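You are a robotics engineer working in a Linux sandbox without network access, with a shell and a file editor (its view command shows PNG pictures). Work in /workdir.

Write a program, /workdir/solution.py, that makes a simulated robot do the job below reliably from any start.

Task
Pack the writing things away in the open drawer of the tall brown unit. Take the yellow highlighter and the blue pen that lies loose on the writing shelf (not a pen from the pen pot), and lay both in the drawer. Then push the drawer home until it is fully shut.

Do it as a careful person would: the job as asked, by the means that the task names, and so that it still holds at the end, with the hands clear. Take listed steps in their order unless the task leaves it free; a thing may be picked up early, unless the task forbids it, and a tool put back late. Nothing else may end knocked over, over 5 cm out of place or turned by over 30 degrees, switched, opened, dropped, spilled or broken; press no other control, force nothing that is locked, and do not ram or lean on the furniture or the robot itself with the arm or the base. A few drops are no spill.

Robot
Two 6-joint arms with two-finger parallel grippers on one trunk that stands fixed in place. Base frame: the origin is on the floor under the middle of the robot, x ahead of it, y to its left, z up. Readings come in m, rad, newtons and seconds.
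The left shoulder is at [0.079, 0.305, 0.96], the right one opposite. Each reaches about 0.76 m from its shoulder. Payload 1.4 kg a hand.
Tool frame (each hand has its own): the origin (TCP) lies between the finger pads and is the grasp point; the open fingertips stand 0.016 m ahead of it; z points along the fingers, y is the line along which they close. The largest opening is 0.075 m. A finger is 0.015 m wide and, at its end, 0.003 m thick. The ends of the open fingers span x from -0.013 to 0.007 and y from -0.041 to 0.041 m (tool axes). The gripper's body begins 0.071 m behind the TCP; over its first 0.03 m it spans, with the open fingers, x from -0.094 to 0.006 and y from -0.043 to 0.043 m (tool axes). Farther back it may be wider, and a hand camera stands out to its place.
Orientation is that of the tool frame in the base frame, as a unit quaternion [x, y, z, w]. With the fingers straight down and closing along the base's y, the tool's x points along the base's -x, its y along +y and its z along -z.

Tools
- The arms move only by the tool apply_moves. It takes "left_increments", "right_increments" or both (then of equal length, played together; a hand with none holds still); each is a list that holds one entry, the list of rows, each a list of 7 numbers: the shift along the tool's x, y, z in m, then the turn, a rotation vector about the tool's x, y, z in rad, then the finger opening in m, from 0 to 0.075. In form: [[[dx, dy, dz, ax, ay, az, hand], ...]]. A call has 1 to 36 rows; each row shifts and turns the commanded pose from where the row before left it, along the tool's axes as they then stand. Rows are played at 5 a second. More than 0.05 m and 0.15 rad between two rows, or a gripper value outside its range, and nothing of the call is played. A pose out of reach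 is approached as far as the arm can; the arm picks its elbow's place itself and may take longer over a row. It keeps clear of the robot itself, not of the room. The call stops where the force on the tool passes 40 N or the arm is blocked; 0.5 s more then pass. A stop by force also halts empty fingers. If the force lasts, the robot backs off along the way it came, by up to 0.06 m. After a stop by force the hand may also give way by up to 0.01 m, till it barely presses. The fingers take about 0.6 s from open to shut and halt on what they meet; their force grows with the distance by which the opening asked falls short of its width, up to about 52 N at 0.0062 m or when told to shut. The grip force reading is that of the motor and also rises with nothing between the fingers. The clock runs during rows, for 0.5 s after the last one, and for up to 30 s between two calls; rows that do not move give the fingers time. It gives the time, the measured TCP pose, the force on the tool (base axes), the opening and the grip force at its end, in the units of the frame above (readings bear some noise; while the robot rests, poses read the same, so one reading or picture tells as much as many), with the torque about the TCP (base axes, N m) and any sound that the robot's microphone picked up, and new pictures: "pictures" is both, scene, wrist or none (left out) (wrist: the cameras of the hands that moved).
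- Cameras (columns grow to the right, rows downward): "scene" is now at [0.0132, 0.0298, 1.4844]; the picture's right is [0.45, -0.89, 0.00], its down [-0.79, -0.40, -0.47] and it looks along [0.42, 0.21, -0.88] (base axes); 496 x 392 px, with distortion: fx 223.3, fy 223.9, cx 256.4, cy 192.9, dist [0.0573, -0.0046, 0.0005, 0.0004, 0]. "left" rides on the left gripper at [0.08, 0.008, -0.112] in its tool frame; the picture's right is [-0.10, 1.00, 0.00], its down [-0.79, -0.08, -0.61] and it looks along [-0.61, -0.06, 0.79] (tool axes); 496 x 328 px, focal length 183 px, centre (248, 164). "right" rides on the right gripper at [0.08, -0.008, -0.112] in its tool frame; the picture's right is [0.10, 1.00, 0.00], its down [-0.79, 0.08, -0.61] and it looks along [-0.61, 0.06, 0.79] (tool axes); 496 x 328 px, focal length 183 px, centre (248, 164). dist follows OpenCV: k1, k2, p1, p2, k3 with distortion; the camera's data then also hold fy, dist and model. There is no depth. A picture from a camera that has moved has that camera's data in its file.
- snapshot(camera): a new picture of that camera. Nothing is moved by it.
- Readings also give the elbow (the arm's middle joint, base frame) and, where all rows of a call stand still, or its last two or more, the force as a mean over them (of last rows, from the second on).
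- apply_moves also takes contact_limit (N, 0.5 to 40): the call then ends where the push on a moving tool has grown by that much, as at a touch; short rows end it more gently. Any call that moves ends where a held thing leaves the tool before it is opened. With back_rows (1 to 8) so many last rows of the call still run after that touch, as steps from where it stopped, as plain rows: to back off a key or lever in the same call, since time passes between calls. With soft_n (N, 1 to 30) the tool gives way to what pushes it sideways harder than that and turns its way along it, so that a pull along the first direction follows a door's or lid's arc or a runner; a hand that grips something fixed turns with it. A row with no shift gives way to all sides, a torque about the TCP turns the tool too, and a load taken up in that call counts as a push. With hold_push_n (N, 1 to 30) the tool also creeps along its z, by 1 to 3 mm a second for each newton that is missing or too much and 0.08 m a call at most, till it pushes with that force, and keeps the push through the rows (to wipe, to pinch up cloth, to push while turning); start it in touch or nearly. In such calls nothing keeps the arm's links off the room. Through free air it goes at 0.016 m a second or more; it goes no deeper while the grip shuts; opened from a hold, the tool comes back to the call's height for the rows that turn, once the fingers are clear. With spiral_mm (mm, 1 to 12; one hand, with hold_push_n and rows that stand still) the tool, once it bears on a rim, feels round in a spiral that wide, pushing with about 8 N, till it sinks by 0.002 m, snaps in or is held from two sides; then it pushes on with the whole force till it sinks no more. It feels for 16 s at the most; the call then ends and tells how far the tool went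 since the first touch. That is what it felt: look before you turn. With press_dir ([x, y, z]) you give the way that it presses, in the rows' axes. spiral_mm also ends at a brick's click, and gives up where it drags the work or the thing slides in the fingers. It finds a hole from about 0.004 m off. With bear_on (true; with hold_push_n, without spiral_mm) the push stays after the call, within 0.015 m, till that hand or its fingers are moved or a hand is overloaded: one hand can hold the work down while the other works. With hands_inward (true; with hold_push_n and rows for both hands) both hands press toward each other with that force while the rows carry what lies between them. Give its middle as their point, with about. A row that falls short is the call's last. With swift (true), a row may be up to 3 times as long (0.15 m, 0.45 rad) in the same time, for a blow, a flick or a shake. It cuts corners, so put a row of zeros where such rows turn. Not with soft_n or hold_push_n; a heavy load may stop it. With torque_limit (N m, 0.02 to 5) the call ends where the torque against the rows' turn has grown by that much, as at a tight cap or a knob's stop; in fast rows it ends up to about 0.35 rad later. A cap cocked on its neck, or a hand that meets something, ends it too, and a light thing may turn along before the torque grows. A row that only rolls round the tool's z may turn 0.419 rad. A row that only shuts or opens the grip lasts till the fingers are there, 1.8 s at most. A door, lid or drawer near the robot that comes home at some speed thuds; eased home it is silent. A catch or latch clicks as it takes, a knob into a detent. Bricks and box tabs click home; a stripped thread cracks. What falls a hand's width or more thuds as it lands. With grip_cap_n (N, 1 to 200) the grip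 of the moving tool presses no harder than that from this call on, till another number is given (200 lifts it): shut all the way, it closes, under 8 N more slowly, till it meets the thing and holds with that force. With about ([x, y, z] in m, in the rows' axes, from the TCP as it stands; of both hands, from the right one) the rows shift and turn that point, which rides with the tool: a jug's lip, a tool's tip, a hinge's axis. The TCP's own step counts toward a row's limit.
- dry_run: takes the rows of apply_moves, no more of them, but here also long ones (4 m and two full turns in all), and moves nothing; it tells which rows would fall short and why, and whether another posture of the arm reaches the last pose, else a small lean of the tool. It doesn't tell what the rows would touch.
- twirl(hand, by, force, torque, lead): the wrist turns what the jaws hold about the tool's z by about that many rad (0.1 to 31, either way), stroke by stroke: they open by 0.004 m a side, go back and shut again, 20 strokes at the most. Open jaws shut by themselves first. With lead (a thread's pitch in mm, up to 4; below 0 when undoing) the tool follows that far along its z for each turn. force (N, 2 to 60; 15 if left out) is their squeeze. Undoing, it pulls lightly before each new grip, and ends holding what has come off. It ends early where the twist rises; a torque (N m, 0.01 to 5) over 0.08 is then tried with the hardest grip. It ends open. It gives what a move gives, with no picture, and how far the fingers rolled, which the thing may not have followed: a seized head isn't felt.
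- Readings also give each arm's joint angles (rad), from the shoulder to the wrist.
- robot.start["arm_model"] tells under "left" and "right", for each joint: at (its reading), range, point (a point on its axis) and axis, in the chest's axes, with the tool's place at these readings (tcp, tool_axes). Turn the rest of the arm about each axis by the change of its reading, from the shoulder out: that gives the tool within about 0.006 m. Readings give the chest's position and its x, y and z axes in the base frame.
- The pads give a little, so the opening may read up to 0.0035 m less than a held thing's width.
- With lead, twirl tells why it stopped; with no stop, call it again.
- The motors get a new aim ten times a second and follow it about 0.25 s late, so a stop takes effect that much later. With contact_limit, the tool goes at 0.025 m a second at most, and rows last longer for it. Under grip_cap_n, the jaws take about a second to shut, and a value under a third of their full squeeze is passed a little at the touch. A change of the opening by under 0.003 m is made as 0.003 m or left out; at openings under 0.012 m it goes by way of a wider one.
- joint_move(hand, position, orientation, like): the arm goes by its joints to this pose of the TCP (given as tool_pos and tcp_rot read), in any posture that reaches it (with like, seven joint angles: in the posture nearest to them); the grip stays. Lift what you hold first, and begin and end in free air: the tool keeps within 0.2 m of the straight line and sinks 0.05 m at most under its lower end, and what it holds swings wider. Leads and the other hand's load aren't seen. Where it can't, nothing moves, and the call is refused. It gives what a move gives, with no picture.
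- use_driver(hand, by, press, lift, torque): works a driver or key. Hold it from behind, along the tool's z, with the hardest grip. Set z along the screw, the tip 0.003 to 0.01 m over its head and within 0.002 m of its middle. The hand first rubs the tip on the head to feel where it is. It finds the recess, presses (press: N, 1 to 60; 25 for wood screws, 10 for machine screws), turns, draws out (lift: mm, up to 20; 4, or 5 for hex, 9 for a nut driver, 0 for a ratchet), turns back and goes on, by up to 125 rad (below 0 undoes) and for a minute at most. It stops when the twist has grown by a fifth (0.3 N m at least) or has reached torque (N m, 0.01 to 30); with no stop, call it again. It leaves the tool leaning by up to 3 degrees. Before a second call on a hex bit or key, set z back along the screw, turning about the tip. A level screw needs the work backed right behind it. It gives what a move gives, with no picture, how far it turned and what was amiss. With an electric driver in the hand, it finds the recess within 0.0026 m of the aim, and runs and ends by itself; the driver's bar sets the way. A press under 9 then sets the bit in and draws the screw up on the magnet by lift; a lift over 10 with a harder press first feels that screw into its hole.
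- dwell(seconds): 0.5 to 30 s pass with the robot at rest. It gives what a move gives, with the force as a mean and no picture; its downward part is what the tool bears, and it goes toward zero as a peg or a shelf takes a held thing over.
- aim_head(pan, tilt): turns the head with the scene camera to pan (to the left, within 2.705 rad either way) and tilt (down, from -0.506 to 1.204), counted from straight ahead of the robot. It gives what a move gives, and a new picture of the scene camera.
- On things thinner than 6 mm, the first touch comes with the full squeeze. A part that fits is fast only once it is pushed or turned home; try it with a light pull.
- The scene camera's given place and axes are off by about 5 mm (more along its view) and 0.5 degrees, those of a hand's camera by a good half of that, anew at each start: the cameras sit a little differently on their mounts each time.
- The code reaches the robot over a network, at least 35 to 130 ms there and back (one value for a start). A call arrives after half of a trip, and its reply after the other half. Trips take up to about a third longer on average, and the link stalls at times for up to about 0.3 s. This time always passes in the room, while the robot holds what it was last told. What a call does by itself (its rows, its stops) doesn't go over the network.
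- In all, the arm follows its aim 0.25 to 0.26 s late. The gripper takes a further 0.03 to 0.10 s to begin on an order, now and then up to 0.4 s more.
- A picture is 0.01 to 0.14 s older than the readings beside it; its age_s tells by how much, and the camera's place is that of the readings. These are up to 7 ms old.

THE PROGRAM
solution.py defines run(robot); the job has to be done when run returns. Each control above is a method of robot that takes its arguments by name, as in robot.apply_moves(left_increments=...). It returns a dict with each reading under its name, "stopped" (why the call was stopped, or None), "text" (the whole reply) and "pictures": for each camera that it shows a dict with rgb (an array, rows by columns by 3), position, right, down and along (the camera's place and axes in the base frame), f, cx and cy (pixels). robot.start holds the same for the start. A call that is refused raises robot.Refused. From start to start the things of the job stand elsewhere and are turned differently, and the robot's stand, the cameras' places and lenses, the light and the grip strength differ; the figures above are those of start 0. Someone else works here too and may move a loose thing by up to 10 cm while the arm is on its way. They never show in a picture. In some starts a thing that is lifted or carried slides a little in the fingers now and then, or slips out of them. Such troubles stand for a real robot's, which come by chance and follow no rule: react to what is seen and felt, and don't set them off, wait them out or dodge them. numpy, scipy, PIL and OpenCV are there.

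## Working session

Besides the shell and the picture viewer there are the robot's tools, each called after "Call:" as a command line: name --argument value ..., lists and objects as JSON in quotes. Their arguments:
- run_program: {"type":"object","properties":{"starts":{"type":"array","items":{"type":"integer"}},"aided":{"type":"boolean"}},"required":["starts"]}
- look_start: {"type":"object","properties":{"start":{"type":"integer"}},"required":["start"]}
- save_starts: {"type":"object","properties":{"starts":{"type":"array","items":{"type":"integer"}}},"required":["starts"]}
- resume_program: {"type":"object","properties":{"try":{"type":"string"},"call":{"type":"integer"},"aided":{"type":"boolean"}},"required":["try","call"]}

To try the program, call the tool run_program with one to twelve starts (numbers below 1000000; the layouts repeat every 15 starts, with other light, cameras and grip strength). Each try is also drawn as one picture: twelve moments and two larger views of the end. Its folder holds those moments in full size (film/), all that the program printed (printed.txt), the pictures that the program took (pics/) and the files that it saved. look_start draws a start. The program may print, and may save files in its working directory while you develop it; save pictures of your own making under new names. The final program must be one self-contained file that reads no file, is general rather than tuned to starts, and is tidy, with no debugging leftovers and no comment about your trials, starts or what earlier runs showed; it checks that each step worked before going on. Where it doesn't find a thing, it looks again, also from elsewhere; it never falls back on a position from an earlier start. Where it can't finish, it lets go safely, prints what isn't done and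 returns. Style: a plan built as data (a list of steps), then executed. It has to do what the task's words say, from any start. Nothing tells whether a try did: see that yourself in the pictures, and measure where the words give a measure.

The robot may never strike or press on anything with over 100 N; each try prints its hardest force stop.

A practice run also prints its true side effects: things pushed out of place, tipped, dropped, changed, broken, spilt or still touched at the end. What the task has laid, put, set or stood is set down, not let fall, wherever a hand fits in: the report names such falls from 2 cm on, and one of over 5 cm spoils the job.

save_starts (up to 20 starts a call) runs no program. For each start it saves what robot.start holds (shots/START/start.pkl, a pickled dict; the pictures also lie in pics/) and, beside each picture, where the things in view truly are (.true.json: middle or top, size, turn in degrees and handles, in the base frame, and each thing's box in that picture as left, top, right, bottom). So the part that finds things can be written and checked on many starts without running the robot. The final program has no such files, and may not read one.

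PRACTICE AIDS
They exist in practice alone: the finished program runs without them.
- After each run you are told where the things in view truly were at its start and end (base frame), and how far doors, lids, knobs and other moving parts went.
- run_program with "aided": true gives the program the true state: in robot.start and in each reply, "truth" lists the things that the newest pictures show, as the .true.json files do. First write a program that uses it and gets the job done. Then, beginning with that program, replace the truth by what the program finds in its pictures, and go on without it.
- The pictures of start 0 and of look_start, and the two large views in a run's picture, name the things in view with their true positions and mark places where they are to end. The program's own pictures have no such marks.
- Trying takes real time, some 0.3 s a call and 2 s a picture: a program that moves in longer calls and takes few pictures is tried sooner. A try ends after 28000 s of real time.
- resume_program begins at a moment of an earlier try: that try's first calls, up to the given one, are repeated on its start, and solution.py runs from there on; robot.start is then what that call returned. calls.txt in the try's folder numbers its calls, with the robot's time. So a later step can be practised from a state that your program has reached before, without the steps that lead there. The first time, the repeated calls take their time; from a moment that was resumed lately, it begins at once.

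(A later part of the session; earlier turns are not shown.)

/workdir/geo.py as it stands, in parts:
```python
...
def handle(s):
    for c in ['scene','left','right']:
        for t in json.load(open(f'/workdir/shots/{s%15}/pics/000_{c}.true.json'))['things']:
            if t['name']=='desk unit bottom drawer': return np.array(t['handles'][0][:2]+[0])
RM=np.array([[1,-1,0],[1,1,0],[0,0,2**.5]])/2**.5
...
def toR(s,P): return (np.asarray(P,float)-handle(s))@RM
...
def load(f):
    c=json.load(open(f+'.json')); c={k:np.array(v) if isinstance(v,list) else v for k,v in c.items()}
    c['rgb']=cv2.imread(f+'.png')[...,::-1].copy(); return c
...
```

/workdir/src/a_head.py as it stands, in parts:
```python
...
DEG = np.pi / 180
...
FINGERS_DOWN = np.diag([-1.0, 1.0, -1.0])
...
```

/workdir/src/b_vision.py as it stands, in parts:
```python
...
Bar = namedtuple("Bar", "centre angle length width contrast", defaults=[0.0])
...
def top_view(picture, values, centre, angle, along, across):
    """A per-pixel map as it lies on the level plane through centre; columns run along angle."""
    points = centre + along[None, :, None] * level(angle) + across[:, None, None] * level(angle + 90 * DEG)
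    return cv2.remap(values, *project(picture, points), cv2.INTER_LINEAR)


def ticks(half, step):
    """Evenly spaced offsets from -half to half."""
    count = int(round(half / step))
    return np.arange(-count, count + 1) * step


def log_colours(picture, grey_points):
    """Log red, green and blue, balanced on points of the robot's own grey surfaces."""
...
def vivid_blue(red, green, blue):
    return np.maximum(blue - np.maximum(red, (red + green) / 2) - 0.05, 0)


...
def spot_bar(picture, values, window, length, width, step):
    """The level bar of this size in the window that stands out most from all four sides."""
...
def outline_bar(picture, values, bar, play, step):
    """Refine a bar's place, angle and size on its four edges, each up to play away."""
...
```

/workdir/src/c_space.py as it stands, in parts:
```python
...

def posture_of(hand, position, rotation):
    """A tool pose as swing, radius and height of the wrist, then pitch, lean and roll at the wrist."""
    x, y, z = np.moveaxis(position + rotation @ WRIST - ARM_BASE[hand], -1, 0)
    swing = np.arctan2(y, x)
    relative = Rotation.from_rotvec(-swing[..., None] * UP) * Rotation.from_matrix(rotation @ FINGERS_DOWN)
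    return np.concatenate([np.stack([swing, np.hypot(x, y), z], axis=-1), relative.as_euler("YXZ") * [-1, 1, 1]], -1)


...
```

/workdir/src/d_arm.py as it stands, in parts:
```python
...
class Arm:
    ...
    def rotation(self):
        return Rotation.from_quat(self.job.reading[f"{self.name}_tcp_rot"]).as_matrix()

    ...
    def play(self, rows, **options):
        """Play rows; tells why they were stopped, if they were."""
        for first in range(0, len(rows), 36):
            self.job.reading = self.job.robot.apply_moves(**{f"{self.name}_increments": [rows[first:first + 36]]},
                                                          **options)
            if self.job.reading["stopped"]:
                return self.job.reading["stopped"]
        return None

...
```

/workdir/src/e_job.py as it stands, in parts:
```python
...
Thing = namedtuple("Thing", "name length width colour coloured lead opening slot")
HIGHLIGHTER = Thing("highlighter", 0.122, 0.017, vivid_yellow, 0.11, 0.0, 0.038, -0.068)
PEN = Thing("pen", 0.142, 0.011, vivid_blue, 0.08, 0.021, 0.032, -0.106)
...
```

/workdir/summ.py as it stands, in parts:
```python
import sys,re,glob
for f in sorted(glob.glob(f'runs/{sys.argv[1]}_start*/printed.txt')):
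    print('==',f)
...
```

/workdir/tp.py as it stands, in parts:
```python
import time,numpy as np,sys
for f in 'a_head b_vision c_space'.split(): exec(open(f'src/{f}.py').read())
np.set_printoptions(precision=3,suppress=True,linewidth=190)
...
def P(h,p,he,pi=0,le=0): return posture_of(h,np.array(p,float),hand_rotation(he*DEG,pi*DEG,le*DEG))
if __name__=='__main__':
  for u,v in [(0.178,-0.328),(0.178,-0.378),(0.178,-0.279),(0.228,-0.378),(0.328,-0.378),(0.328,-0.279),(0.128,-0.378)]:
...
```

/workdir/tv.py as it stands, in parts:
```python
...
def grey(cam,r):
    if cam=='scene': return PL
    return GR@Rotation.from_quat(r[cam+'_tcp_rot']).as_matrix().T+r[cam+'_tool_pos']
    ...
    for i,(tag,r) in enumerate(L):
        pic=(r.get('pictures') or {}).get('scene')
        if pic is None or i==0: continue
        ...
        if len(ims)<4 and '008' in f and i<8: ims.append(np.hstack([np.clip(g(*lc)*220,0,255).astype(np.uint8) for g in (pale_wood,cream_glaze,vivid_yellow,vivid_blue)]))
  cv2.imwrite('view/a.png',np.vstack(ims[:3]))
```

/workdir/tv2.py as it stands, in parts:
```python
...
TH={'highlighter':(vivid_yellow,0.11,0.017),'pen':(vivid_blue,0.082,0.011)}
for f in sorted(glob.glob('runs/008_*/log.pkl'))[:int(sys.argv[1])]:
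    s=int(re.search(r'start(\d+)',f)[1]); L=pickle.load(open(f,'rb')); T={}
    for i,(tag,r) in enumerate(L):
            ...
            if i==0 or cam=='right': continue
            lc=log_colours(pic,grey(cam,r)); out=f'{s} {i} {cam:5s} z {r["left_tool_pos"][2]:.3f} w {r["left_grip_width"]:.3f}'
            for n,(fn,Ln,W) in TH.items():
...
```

```bash
cd /workdir; cat > lv.py <<'EOF'
import pickle,sys,re,glob,numpy as np
from geo import toR,toB
for f in 'a_head b_vision c_space'.split(): exec(open(f'src/{f}.py').read())
np.set_printoptions(precision=3,suppress=True,linewidth=200)
def loc(s,p): return toR(s,p)-[0.224,0,0]
def things(r):
    tr=r.get('truth') or []
    return {t['name']:t for t in (tr['things'] if isinstance(tr,dict) else tr) if t['name'] in('pen','highlighter') and t.get('tilt',0)<45 or t['name']=='desk unit bottom drawer'}
def show(f,pat='',nmax=1000):
    s=int(re.search(r'start(\d+)',f)[1]); L=pickle.load(open(f+'/log.pkl','rb')); T={}; n=0; step=''; out=[]
    for name,k,r in L:
        if name=='note':
            if k[0]=='step': step=k[1]; line='== '+step
            elif k[0]=='see':
                line=f'   see {k[1]} '
                if k[2]:
                    c,a,Ln,W,co=k[2]; line+=f'{loc(s,c)} ang {a/DEG%360:.0f} L {Ln:.3f} W {W:.3f} c {co:.2f}'
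                    if k[1] in T: t=T[k[1]]; line+=f' true {loc(s,t["centre"])} {t["yaw"]}'
            elif k[0]=='state':
                if 'measure' not in k[1] and 'furn' not in k[1]: continue
                line='   room '+(f'{loc(s,k[2]["origin"])} {k[2]["angle"]/DEG:.1f} gap {k[2]["gap"]:.3f} mug {None if k[2]["mug"] is None else loc(s,k[2]["mug"])}' if k[2] else 'None')
            else: line='   '+str(k)
        else:
            if name!='start': n+=1
            T.update(things(r)); line=None
            if name=='dry_run' and 'short' in r['text']: line=f'{n} DRY '+r['text'][:150]
            if name=='apply_moves':
                h='left' if 'left_increments' in k else 'right'; R=Rotation.from_quat(r[h+'_tcp_rot']).as_matrix()
                e=Rotation.from_matrix(R@FINGERS_DOWN).as_euler('ZXY')/DEG
                line=f'{n} {h[0]} t{r["clock"]:.0f} rows {len(k[h+"_increments"][0])} {loc(s,r[h+"_tool_pos"])} head {e[0]:.0f} lean {e[1]:.0f} pitch {-e[2]:.0f} w {r[h+"_grip_width"]:.4f} F {r[h+"_ft_force"]} {k.get("contact_limit","")} {(r["stopped"] or "")[:90].replace("the force on the tool changed by as much as was asked","touch")} {r.get("heard","")}'
        if line and re.search(pat,step): out.append(line)
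    print('\n'.join(out[:nmax]))
if __name__=='__main__': show(glob.glob(f'runs/{sys.argv[1]}')[0],*(sys.argv[2:3]),*map(int,sys.argv[3:4]))
EOF
python3 lv.py 011_start8 '' 75; echo; python3 lv.py 011_start12 'lay|carry|pen|meas' 80
```

```text
== take the right hand out of the view
2 r t4 rows 17 [-0.529 -0.139  1.   ] head -30 lean -0 pitch 0 w 0.0316 F [3.7, -2.1, 2.7]   
== look for the furniture
   room [0.018 0.    0.   ] 45.5 gap 0.188 mug None
== take the left hand out of the view
5 l t10 rows 10 [0.034 0.625 0.959] head 50 lean 0 pitch -0 w 0.0321 F [-1.2, -2.8, -1.4]   
== measure the drawer
   room [0.018 0.    0.   ] 45.5 gap 0.188 mug [0.162 0.516 0.72 ]
== find the highlighter
8 l t12 rows 2 [0.036 0.625 0.96 ] head 50 lean 0 pitch 0 w 0.0379 F [-1.3, -3.4, -1.8]   
   see highlighter [0.173 0.37  0.738] ang 44 L 0.110 W 0.021 c 0.30 true [0.138 0.368 0.751] 45.0
== bring the hand over the highlighter
11 l t18 rows 12 [0.168 0.372 0.888] head 44 lean -0 pitch 10 w 0.0379 F [-4.0, -1.1, -1.3]   
   see highlighter [0.155 0.361 0.738] ang 228 L 0.121 W 0.018 c 0.49 true [0.138 0.368 0.751] 45.0
14 l t21 rows 6 [0.156 0.361 0.828] head 48 lean -0 pitch 11 w 0.0379 F [-0.5, 0.6, 0.9]   
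   see highlighter [0.157 0.366 0.738] ang 228 L 0.124 W 0.018 c 0.50 true [0.138 0.368 0.751] 45.0
17 l t23 rows 4 [0.153 0.363 0.786] head 48 lean 0 pitch 10 w 0.0379 F [0.5, -0.5, 1.6]   
   see highlighter [0.161 0.37  0.738] ang 228 L 0.130 W 0.018 c 0.50 true [0.138 0.368 0.751] 45.0
== pick up the highlighter
20 l t26 rows 3 [0.155 0.37  0.778] head 47 lean 0 pitch 10 w 0.0379 F [-0.8, -2.1, -0.2]   
21 l t28 rows 19 [0.157 0.369 0.761] head 47 lean 0 pitch 10 w 0.0379 F [0.4, -0.7, 0.9] 6 stopped in row 10 (left hand): touch; the  
22 l t30 rows 13 [0.156 0.37  0.762] head 47 lean 0 pitch 10 w 0.0379 F [0.0, 0.5, 0.4] 9 stopped in row 6 (left hand): touch; the c 
   see highlighter [0.152 0.37  0.753] ang 228 L 0.117 W 0.015 c 0.46 true [0.138 0.368 0.751] 45.0
24 l t31 rows 1 [0.155 0.37  0.762] head 47 lean 0 pitch 10 w 0.0379 F [0.8, 1.1, -1.1]   
25 l t32 rows 4 [0.156 0.37  0.762] head 47 lean 0 pitch 10 w 0.0160 F [2.6, 0.7, -0.2]   
26 l t34 rows 3 [0.153 0.371 0.788] head 47 lean 0 pitch 9 w 0.0160 F [0.8, -0.6, -1.9]   
== carry the highlighter to the drawer
28 l t44 rows 28 [-0.07   0.061  0.888] head -46 lean 13 pitch 11 w 0.0158 F [-3.6, 3.4, -0.8]   
   see highlighter [-0.068  0.064  0.88 ] ang 133 L 0.118 W 0.016 c 0.44 true [-0.061  0.073  0.881] -50.0
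== lay the highlighter in the drawer
31 l t49 rows 12 [-0.054  0.065  0.788] head -44 lean 15 pitch 10 w 0.0158 F [-4.1, 2.8, 1.5]   
32 l t53 rows 17 [-0.053  0.062  0.754] head -44 lean 15 pitch 10 w 0.0158 F [0.2, 0.3, 0.9] 6 stopped in row 17 (left hand): touch; the  
33 l t55 rows 4 [-0.05   0.061  0.756] head -44 lean 16 pitch 10 w 0.0287 F [0.3, -0.9, 1.2]   
34 l t56 rows 4 [-0.053  0.067  0.784] head -45 lean 15 pitch 9 w 0.0288 F [-1.2, 1.4, -3.3]   
36 l t60 rows 5 [-0.075  0.061  0.886] head -47 lean 13 pitch 10 w 0.0288 F [-2.0, 0.8, -2.7]   
== see the highlighter in the drawer
   see highlighter [-0.055  0.065  0.743] ang 137 L 0.114 W 0.019 c 0.46 true [-0.043  0.074  0.742] -47.0
== find the pen
39 l t69 rows 26 [0.034 0.626 0.953] head 50 lean -1 pitch 0 w 0.0318 F [0.1, -2.5, -0.5]   
   see pen 
   see pen 
   see pen [0.045 0.588 0.738] ang 145 L 0.080 W 0.010 c 0.49 true [0.034 0.581 0.725] 141.0
== bring the hand over the pen
43 l t76 rows 15 [0.046 0.582 0.886] head 144 lean 1 pitch 15 w 0.0318 F [-0.2, 1.2, 0.6]   
   see pen [0.054 0.546 0.738] ang 324 L 0.080 W 0.010 c 0.50 true [0.034 0.581 0.725] 141.0
46 l t78 rows 4 [0.05  0.563 0.884] head 144 lean 3 pitch 1 w 0.0318 F [1.9, 0.7, 0.4]   
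   see pen [0.044 0.588 0.738] ang 145 L 0.080 W 0.010 c 0.49 true [0.034 0.581 0.725] 141.0
49 l t81 rows 4 [0.046 0.582 0.886] head 144 lean 3 pitch 14 w 0.0318 F [-0.2, 2.4, -0.1]   
   see pen [0.054 0.546 0.738] ang 324 L 0.080 W 0.010 c 0.54 true [0.034 0.581 0.725] 141.0
52 l t83 rows 4 [0.051 0.561 0.883] head 144 lean 3 pitch 1 w 0.0318 F [0.4, -3.2, -0.6]   
   see pen [0.043 0.587 0.738] ang 144 L 0.080 W 0.010 c 0.49 true [0.034 0.581 0.725] 141.0
55 l t86 rows 4 [0.046 0.584 0.885] head 144 lean 3 pitch 14 w 0.0318 F [-0.1, 2.2, 0.9]   
   see pen [0.054 0.546 0.738] ang 324 L 0.081 W 0.010 c 0.53 true [0.034 0.581 0.725] 141.0
58 l t88 rows 4 [0.049 0.562 0.885] head 144 lean 0 pitch 1 w 0.0318 F [2.0, 3.1, 0.9]   
   see pen [0.044 0.588 0.738] ang 145 L 0.080 W 0.009 c 0.49 true [0.034 0.581 0.725] 141.0
61 l t91 rows 4 [0.044 0.582 0.882] head 144 lean 3 pitch 14 w 0.0318 F [-1.2, -0.5, -2.1]   
   see pen [0.053 0.545 0.738] ang 324 L 0.080 W 0.010 c 0.51 true [0.034 0.581 0.725] 141.0
64 l t93 rows 4 [0.052 0.562 0.887] head 144 lean 3 pitch 1 w 0.0318 F [-0.2, -3.1, -0.3]   
   see pen [0.043 0.587 0.738] ang 145 L 0.079 W 0.010 c 0.49 true [0.034 0.581 0.725] 141.0
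67 l t96 rows 4 [0.047 0.584 0.885] head 144 lean 3 pitch 14 w 0.0318 F [1.3, 4.9, 0.5]   
   see pen [0.054 0.546 0.738] ang 324 L 0.080 W 0.010 c 0.52 true [0.034 0.581 0.725] 141.0
70 l t98 rows 4 [0.051 0.563 0.885] head 144 lean 0 pitch 1 w 0.0318 F [2.0, 2.2, 1.6]   
   see pen [0.044 0.588 0.738] ang 145 L 0.080 W 0.010 c 0.51 true [0.034 0.581 0.725] 141.0
73 l t100 rows 4 [0.043 0.581 0.882] head 144 lean 3 pitch 14 w 0.0318 F [-1.5, 0.8, -0.8]   
   see pen [0.053 0.546 0.738] ang 324 L 0.080 W 0.010 c 0.50 true [0.034 0.581 0.725] 141.0
76 l t103 rows 4 [0.052 0.562 0.886] head 144 lean 3 pitch 1 w 0.0318 F [-0.8, -3.2, -0.7]   
   see pen [0.043 0.588 0.738] ang 144 L 0.080 W 0.010 c 0.50 true [0.034 0.581 0.725] 141.0
   ('fail', 'bring the hand over the pen', 'the pen does not lie still')
== find the pen
79 l t107 rows 15 [0.037 0.625 0.959] head 50 lean -0 pitch 0 w 0.0318 F [-0.2, -1.8, -1.3]   
   see pen 
   see pen 
   see pen [0.045 0.587 0.738] ang 145 L 0.079 W 0.010 c 0.48 true [0.034 0.581 0.725] 141.0
== bring the hand over the pen
83 l t114 rows 15 [0.047 0.583 0.886] head 144 lean 3 pitch 15 w 0.0318 F [-1.3, 1.1, -0.2]   

== measure the drawer
   room [0.004 0.012 0.   ] 45.0 gap 0.190 mug [0.148 0.524 0.72 ]
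== carry the highlighter to the drawer
28 l t45 rows 23 [-0.085  0.075  0.893] head -46 lean 14 pitch 12 w 0.0150 F [-7.6, 4.3, -1.7]   
   see highlighter [-0.081  0.078  0.885] ang 134 L 0.118 W 0.016 c 0.43 true [-0.079  0.08   0.885] -51.0
== lay the highlighter in the drawer
31 l t50 rows 12 [-0.067  0.078  0.787] head -46 lean 15 pitch 9 w 0.0150 F [-5.2, 1.7, 0.4]   
32 l t52 rows 16 [-0.066  0.078  0.784] head -46 lean 15 pitch 9 w 0.0150 F [-4.7, 2.5, -0.5] 6 stopped in row 3 (left hand): touch; the c 
33 l t53 rows 15 [-0.066  0.079  0.776] head -46 lean 15 pitch 9 w 0.0150 F [-9.3, 3.5, 0.2] 9 stopped in row 6 (left hand): touch; the c 
34 l t55 rows 13 [-0.066  0.078  0.777] head -46 lean 14 pitch 9 w 0.0150 F [-6.6, 3.0, 0.5] 9 stopped in row 3 (left hand): touch; the c 
35 l t56 rows 5 [-0.068  0.081  0.813] head -46 lean 14 pitch 8 w 0.0150 F [-7.2, 4.0, -2.9]   
   ('fail', 'lay the highlighter in the drawer', "the hand does not get down to the drawer's floor")
== carry the highlighter to the drawer
37 l t60 rows 6 [-0.085  0.075  0.887] head -47 lean 14 pitch 11 w 0.0150 F [-2.7, 1.1, -2.4]   
   see highlighter [-0.082  0.078  0.879] ang 134 L 0.117 W 0.016 c 0.42 true [-0.082  0.078  0.879] -52.0
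== lay the highlighter in the drawer
40 l t65 rows 12 [-0.069  0.072  0.796] head -45 lean 14 pitch 11 w 0.0150 F [2.0, -0.9, 1.4]   
41 l t66 rows 19 [-0.07   0.073  0.792] head -45 lean 14 pitch 11 w 0.0150 F [-3.2, 1.8, -1.8] 6 stopped in row 3 (left hand): touch; the c 
42 l t67 rows 18 [-0.069  0.071  0.792] head -45 lean 14 pitch 11 w 0.0150 F [-4.2, 2.4, -0.3] 9 stopped in row 5 (left hand): touch; the c 
43 l t69 rows 4 [-0.07   0.075  0.811] head -45 lean 13 pitch 10 w 0.0150 F [0.5, 0.1, -3.6]   
   ('fail', 'lay the highlighter in the drawer', "the hand does not get down to the drawer's floor")
== carry the highlighter to the drawer
45 l t72 rows 5 [-0.086  0.073  0.898] head -46 lean 14 pitch 13 w 0.0150 F [-5.5, 1.9, -1.8]   
   see highlighter [-0.082  0.075  0.89 ] ang 133 L 0.119 W 0.016 c 0.43 true [-0.082  0.077  0.89 ] -52.0
== lay the highlighter in the drawer
48 l t77 rows 13 [-0.069  0.076  0.786] head -45 lean 14 pitch 10 w 0.0150 F [0.8, -0.5, 0.7]   
49 l t78 rows 16 [-0.069  0.075  0.786] head -45 lean 14 pitch 10 w 0.0150 F [0.1, -0.6, 0.3] 6 stopped in row 2 (left hand): touch; the c 
50 l t82 rows 16 [-0.07   0.075  0.755] head -45 lean 14 pitch 10 w 0.0150 F [-10.1, 4.9, 0.8] 9 stopped in row 16 (left hand): touch; the  
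51 l t83 rows 4 [-0.068  0.075  0.756] head -45 lean 14 pitch 11 w 0.0290 F [3.8, -1.5, -0.1]   
52 l t85 rows 4 [-0.07   0.081  0.781] head -45 lean 13 pitch 9 w 0.0290 F [-0.3, -0.1, -1.9]   
54 l t87 rows 5 [-0.086  0.075  0.886] head -47 lean 13 pitch 12 w 0.0290 F [-7.2, 4.3, -3.0]   
== find the pen
57 l t96 rows 25 [-0.115  0.674  0.961] head 50 lean -1 pitch 0 w 0.0320 F [-0.3, -0.2, -1.1]   
   see pen [0.038 0.524 0.738] ang 322 L 0.071 W 0.015 c 0.17 true [0.046 0.523 0.725] -37.0
== bring the hand over the pen
60 l t101 rows 15 [0.037 0.531 0.888] head -38 lean 9 pitch 15 w 0.0320 F [0.4, 1.7, 1.2]   
   see pen [0.044 0.572 0.738] ang 147 L 0.081 W 0.008 c 0.47 true [0.046 0.523 0.725] -37.0
63 l t109 rows 29 [0.041 0.574 0.883] head 146 lean -3 pitch 5 w 0.0320 F [-1.2, -2.3, 0.0]   
   see pen [0.068 0.526 0.738] ang 328 L 0.079 W 0.010 c 0.51 true [0.046 0.523 0.725] -37.0
66 l t112 rows 4 [0.057 0.558 0.89 ] head 148 lean -6 pitch -14 w 0.0320 F [-0.3, -0.8, 1.6]   
   see pen [0.065 0.524 0.738] ang 328 L 0.081 W 0.010 c 0.49 true [0.046 0.523 0.725] -37.0
69 l t115 rows 6 [0.048 0.561 0.823] head 148 lean -5 pitch -14 w 0.0320 F [-0.2, 0.5, 1.3]   
   see pen [0.063 0.527 0.738] ang 327 L 0.080 W 0.010 c 0.51 true [0.046 0.523 0.725] -37.0
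72 l t118 rows 6 [0.05  0.555 0.782] head 148 lean -5 pitch -15 w 0.0320 F [-1.5, -3.0, 1.0]   
   see pen [0.061 0.528 0.738] ang 327 L 0.080 W 0.009 c 0.51 true [0.046 0.523 0.725] -37.0
== pick up the pen
75 l t122 rows 9 [0.055 0.557 0.78 ] head 147 lean -6 pitch -15 w 0.0320 F [-1.1, -2.1, 0.6]   
76 l t126 rows 19 [0.059 0.557 0.746] head 147 lean -6 pitch -15 w 0.0320 F [-0.2, 2.4, 0.1] 6 stopped in row 15 (left hand): touch; the  
77 l t128 rows 8 [0.058 0.557 0.746] head 148 lean -6 pitch -16 w 0.0320 F [-0.5, 1.2, -0.6] 9 stopped in row 5 (left hand): touch; the c 
   see pen [0.06  0.53  0.737] ang 328 L 0.080 W 0.009 c 0.49 true [0.046 0.523 0.725] -37.0
79 l t129 rows 1 [0.057 0.557 0.746] head 148 lean -6 pitch -16 w 0.0320 F [-0.2, 2.3, -1.0]   
80 l t130 rows 4 [0.056 0.556 0.746] head 148 lean -6 pitch -15 w 0.0097 F [-0.8, 2.0, -0.3]   
81 l t132 rows 5 [0.053 0.555 0.786] head 148 lean -5 pitch -15 w 0.0097 F [0.3, -0.2, -3.0]   
== carry the pen to the drawer
   ('fail', 'carry the pen to the drawer', 'the hand has no room in the drawer')
== find the pen
83 l t135 rows 4 [0.054 0.558 0.791] head 147 lean -6 pitch -15 w 0.0097 F [-1.7, -1.7, 0.7]   
84 l t139 rows 23 [0.059 0.558 0.745] head 147 lean -7 pitch -15 w 0.0088 F [0.5, 2.5, 0.0] 6 stopped in row 19 (left hand): touch; the  
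85 l t141 rows 8 [0.057 0.557 0.745] head 148 lean -7 pitch -15 w 0.0088 F [-0.4, 0.7, 0.5] 9 stopped in row 5 (left hand): touch; the c 
86 l t142 rows 4 [0.062 0.558 0.746] head 148 lean -8 pitch -15 w 0.0315 F [0.1, 1.3, -0.3]   
87 l t144 rows 5 [0.055 0.555 0.789] head 148 lean -6 pitch -15 w 0.0318 F [0.0, 1.0, -1.9]   
89 l t148 rows 16 [-0.111  0.672  0.962] head 50 lean -0 pitch 0 w 0.0318 F [-0.4, -3.1, -2.4]   
   see pen [0.04  0.524 0.738] ang 324 L 0.070 W 0.015 c 0.14 true [0.048 0.524 0.726] -38.0
== bring the hand over the pen
92 l t154 rows 14 [0.037 0.534 0.889] head -35 lean 13 pitch 9 w 0.0318 F [0.7, 0.0, 0.1]   
   see pen [0.054 0.53  0.738] ang 328 L 0.083 W 0.010 c 0.33 true [0.048 0.524 0.726] -38.0
95 l t163 rows 36 [0.009 0.536 0.841] head 85 lean -12 pitch 3 w 0.0318 F [-2.6, -3.1, 1.7]   
96 l t168 rows 19 [0.043 0.559 0.824] head 147 lean -6 pitch -9 w 0.0318 F [-1.0, -1.6, 0.8]   
   see pen [0.067 0.523 0.738] ang 328 L 0.068 W 0.010 c 0.43 true [0.048 0.524 0.726] -38.0
99 l t171 rows 7 [0.057 0.552 0.785] head 148 lean -8 pitch -15 w 0.0318 F [-1.9, -1.9, 1.0]   
   see pen [0.064 0.522 0.738] ang 327 L 0.068 W 0.010 c 0.44 true [0.048 0.524 0.726] -38.0
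== pick up the pen
102 l t176 rows 13 [0.057 0.551 0.779] head 147 lean -9 pitch -15 w 0.0318 F [-2.9, -3.3, 2.2]   
103 l t180 rows 19 [0.061 0.551 0.748] head 147 lean -10 pitch -15 w 0.0315 F [0.2, 0.2, 0.5] 6 stopped in row 14 (left hand): touch; the  
104 l t181 rows 8 [0.059 0.551 0.747] head 147 lean -9 pitch -15 w 0.0318 F [0.0, 0.3, 0.4] 9 stopped in row 5 (left hand): touch; the c 
   see pen [0.062 0.531 0.738] ang 328 L 0.081 W 0.010 c 0.46 true [0.048 0.524 0.726] -38.0
106 l t182 rows 1 [0.06  0.551 0.747] head 147 lean -9 pitch -15 w 0.0318 F [0.1, 1.2, 0.2]   
107 l t184 rows 4 [0.059 0.551 0.747] head 147 lean -9 pitch -15 w 0.0085 F [0.2, -0.3, 1.0]   
108 l t185 rows 5 [0.058 0.549 0.786] head 148 lean -9 pitch -15 w 0.0085 F [0.1, -0.4, -3.4]   
== carry the pen to the drawer
```

```bash
cd /workdir; python3 - <<'EOF'
import pickle
L=pickle.load(open('runs/011_start12/log.pkl','rb')); n=0
for name,k,r in L:
    if name in('note','start'): continue
    n+=1
    if n in (21,22,33,34,42,50,76,77): print(n,r['stopped'],'\n   ',{a:b for a,b in r.items() if a not in('text','truth','pictures','stopped') and ('left' in a and 'joint' not in a and 'elbow' not in a)})
    if n==34: print(r['text'][:900])
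EOF
cat > tv3.py <<'EOF'
from tv import *
def pics():
    for f in sorted(glob.glob('runs/008_*/log.pkl')+glob.glob('runs/006_*/log.pkl')+glob.glob('runs/01[1-9]_*/log.pkl')):
        s=int(re.search(r'start(\d+)',f)[1]); L=pickle.load(open(f,'rb')); T={}; last=None; n=0
        for e in L:
            r=e[-1]
            if r is None: continue
            if 'left_tool_pos' in r: last=r
            tr=r.get('truth') or []
            for t in (tr['things'] if isinstance(tr,dict) else tr):
                if t['name']=='pen' and t.get('tilt',0)<30: T['pen']=t
            for cam,pic in (r.get('pictures') or {}).items():
                if cam!='right' and 'pen' in T: n+=1; yield s,n,cam,pic,last,T['pen']
ims=[]; seen=set()
for s,n,cam,pic,r,t in pics():
    key=(s,cam,*np.round(pic['position']/0.03))
    if key in seen: continue
    seen.add(key)
    lc=log_colours(pic,grey(cam,r)); v=vivid_blue(*lc); y=t['yaw']*DEG
    b=spot_bar(pic,v,Bar(np.array(t['centre']),0,0.1,0.1),0.08,0.011,0.003)
    if b.contrast<0.12: continue
    o=outline_bar(pic,v,b,(0.025,0.012),0.001); ang=o.angle+np.pi*(np.cos(o.angle-y)<0)
    al=o.length/2+0.028+ticks(0.014,0.002); out=[]
    for sg in (1,-1):
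        V=np.array([top_view(pic,c,o.centre,ang,sg*al,ticks(0.009,0.003)) for c in lc]); w=V[0]-V[2]
        d=np.minimum(w[0],w[-1])-w[2:5].min(0)
        e=np.minimum(np.linalg.norm(V[:,2:5]-V[:,:1],axis=0),np.linalg.norm(V[:,2:5]-V[:,-1:],axis=0)).max(0)
        out+=[np.median(d),np.median(e)]
    print(s,n,cam,'z %.2f w %.3f L %.3f'%(r['left_tool_pos'][2],r['left_grip_width'],o.length),'chroma %.2f %.2f  any %.2f %.2f'%(out[0],out[2],out[1],out[3]),'BADc'*(out[0]<out[2]).item(),'BADa'*(out[1]<out[3]).item())
    im=np.dstack([top_view(pic,(255*(pic['rgb'][...,k]/255.)**.6).astype(np.float32),o.centre,ang,ticks(0.11,0.0007),ticks(0.018,0.0007)) for k in (2,1,0)]).astype(np.uint8)
    cv2.putText(im,f'{s} {n}',(2,12),0,0.4,(0,255,255)); ims.append(im)
ims+=[ims[0]*0]*(-len(ims)%5)
cv2.imwrite('view/a.png',np.vstack([np.hstack(ims[i:i+5]) for i in range(0,len(ims),5)]))
EOF
python3 tv3.py | awk '/BAD/{print} {n++} END{print n}'
```

```text
21 stopped in row 12 (left hand): the force on the tool changed by as much as was asked; the commanded pose now lies on the row's line, as far along as the tool got 
    {'left_tool_pos': [0.5018, 0.4916, 0.7629], 'left_tcp_rot': [-0.42, 0.904, 0.038, 0.078], 'left_ft_force': [1.1, 0.3, 0.3], 'left_torque': [-0.03, 0.07, 0.02], 'left_grip_width': 0.0385, 'left_finger_force': 0.0, 'stopped in row 12 (left hand)': "the force on the tool changed by as much as was asked; the commanded pose now lies on the row's line, as far along as the tool got"}
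22 stopped in row 8 (left hand): the force on the tool changed by as much as was asked; the commanded pose now lies on the row's line, as far along as the tool got 
    {'left_tool_pos': [0.5017, 0.4915, 0.7627], 'left_tcp_rot': [-0.42, 0.904, 0.038, 0.078], 'left_ft_force': [2.8, 1.9, 0.7], 'left_torque': [-0.02, 0.08, -0.02], 'left_grip_width': 0.0385, 'left_finger_force': 0.5, 'stopped in row 8 (left hand)': "the force on the tool changed by as much as was asked; the commanded pose now lies on the row's line, as far along as the tool got"}
33 stopped in row 6 (left hand): the force on the tool changed by as much as was asked; the commanded pose now lies on the row's line, as far along as the tool got 
    {'left_tool_pos': [0.5551, 0.1322, 0.7757], 'left_tcp_rot': [0.395, 0.907, 0.086, 0.121], 'left_ft_force': [-9.3, 3.5, 0.2], 'left_torque': [0.06, -0.09, -0.05], 'left_grip_width': 0.015, 'left_finger_force': 53.1, 'stopped in row 6 (left hand)': "the force on the tool changed by as much as was asked; the commanded pose now lies on the row's line, as far along as the tool got"}
34 stopped in row 3 (left hand): the force on the tool changed by as much as was asked; the commanded pose now lies on the row's line, as far along as the tool got 
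    {'left_tool_pos': [0.5552, 0.1317, 0.7767], 'left_tcp_rot': [0.395, 0.907, 0.083, 0.12], 'left_ft_force': [-6.6, 3.0, 0.5], 'left_torque': [-0.06, -0.05, -0.02], 'left_grip_width': 0.015, 'left_finger_force': 53.0, 'stopped in row 3 (left hand)': "the force on the tool changed by as much as was asked; the commanded pose now lies on the row's line, as far along as the tool got"}
clock: 54.6
left_tool_pos: [0.5552, 0.1317, 0.7767]
left_tcp_rot: [0.395, 0.907, 0.083, 0.12]
left_ft_force: [-6.6, 3.0, 0.5]
left_torque: [-0.06, -0.05, -0.02]
left_grip_width: 0.015
left_finger_force: 53.0
left_joint angles: [0.415, 1.124, 0.0, 0.927, 0.848, 1.737, -0.428]
left_elbow: [0.2961, 0.196, 1.0741]
right_tool_pos: [0.2406, -0.4209, 0.9982]
right_tcp_rot: [0.261, 0.965, -0.002, -0.002]
right_ft_force: [0.8, 0.1, 0.6]
right_torque: [0.0, 0.02, -0.01]
right_grip_width: 0.0325
right_finger_force: 0.0
right_joint angles: [-0.578, -0.037, 0.0, 1.791, 1.391, 1.574, -0.049]
right_elbow: [0.0691, -0.3058, 1.224]
left joints allow a turn about the tool's z of: [1.571, -2.443]
chest position: [0.0, 0.0001, 0.9601]
chest axes: [[1.0, 0.0, 0.0], [0.0, 1.0, 0.0], [0.0, 0.0, 1.0]]
head pan, tilt: [0.398, 0.949]
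stopped in row 3 (left hand): the force on the tool changed by as much as was as
42 stopped in row 5 (left hand): the force on the tool changed by as much as was asked; the commanded pose now lies on the row's line, as far along as the tool got 
    {'left_tool_pos': [0.5578, 0.1248, 0.7917], 'left_tcp_rot': [0.39, 0.908, 0.071, 0.136], 'left_ft_force': [-4.2, 2.4, -0.3], 'left_torque': [0.01, -0.01, -0.02], 'left_grip_width': 0.015, 'left_finger_force': 52.9, 'stopped in row 5 (left hand)': "the force on the tool changed by as much as was asked; the commanded pose now lies on the row's line, as far along as the tool got"}
50 stopped in row 16 (left hand): the force on the tool changed by as much as was asked; the commanded pose now lies on the row's line, as far along as the tool got 
    {'left_tool_pos': [0.5545, 0.1269, 0.7549], 'left_tcp_rot': [0.391, 0.908, 0.074, 0.128], 'left_ft_force': [-10.1, 4.9, 0.8], 'left_torque': [0.0, -0.07, -0.05], 'left_grip_width': 0.015, 'left_finger_force': 52.6, 'stopped in row 16 (left hand)': "the force on the tool changed by as much as was asked; the commanded pose now lies on the row's line, as far along as the tool got"}
76 stopped in row 15 (left hand): the force on the tool changed by as much as was asked; the commanded pose now lies on the row's line, as far along as the tool got 
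    {'left_tool_pos': [0.3048, 0.5589, 0.7458], 'left_tcp_rot': [0.948, -0.285, 0.141, -0.016], 'left_ft_force': [-0.2, 2.4, 0.1], 'left_torque': [0.03, 0.03, -0.01], 'left_grip_width': 0.032, 'left_finger_force': 0.1, 'stopped in row 15 (left hand)': "the force on the tool changed by as much as was asked; the commanded pose now lies on the row's line, as far along as the tool got"}
77 stopped in row 5 (left hand): the force on the tool changed by as much as was asked; the commanded pose now lies on the row's line, as far along as the tool got 
    {'left_tool_pos': [0.3039, 0.5583, 0.7461], 'left_tcp_rot': [0.948, -0.283, 0.145, -0.015], 'left_ft_force': [-0.5, 1.2, -0.6], 'left_torque': [0.03, 0.09, -0.02], 'left_grip_width': 0.032, 'left_finger_force': 0.1, 'stopped in row 5 (left hand)': "the force on the tool changed by as much as was asked; the commanded pose now lies on the row's line, as far along as the tool got"}
0 27 left z 0.76 w 0.009 L 0.083 chroma -0.10 0.00  any 0.88 0.00 BADc 
0 28 left z 0.88 w 0.009 L 0.084 chroma -0.07 0.00  any 0.72 0.00 BADc 
0 30 left z 0.88 w 0.009 L 0.081 chroma -0.07 0.00  any 0.52 0.00 BADc 
0 32 left z 0.78 w 0.009 L 0.073 chroma -0.09 0.00  any 0.85 0.00 BADc 
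0 33 left z 0.75 w 0.009 L 0.070 chroma -0.10 0.00  any 0.57 0.00 BADc 
12 3 left z 0.96 w 0.075 L 0.050 chroma 0.00 0.01  any 0.08 0.03 BADc 
12 16 left z 0.88 w 0.009 L 0.111 chroma -0.01 -0.00  any 0.67 0.09 BADc 
14 1 scene z 0.97 w 0.075 L 0.082 chroma -0.02 -0.12  any 0.21 0.34  BADa
14 2 left z 0.97 w 0.075 L 0.084 chroma 0.00 -0.27  any 0.69 0.80  BADa
14 3 left z 0.96 w 0.075 L 0.082 chroma 0.23 -0.17  any 0.34 0.88  BADa
14 4 scene z 0.96 w 0.075 L 0.081 chroma -0.02 -0.13  any 0.29 0.33  BADa
14 13 left z 0.89 w 0.031 L 0.085 chroma 0.20 0.07  any 0.57 0.63  BADa
4 1 scene z 1.01 w 0.075 L 0.052 chroma 0.00 -0.01  any 0.02 0.07  BADa
6 14 left z 0.80 w 0.030 L 0.081 chroma -0.11 0.00  any 0.46 0.00 BADc 
12 16 left z 0.88 w 0.032 L 0.084 chroma 0.00 -0.00  any 0.00 0.05  BADa
65
```

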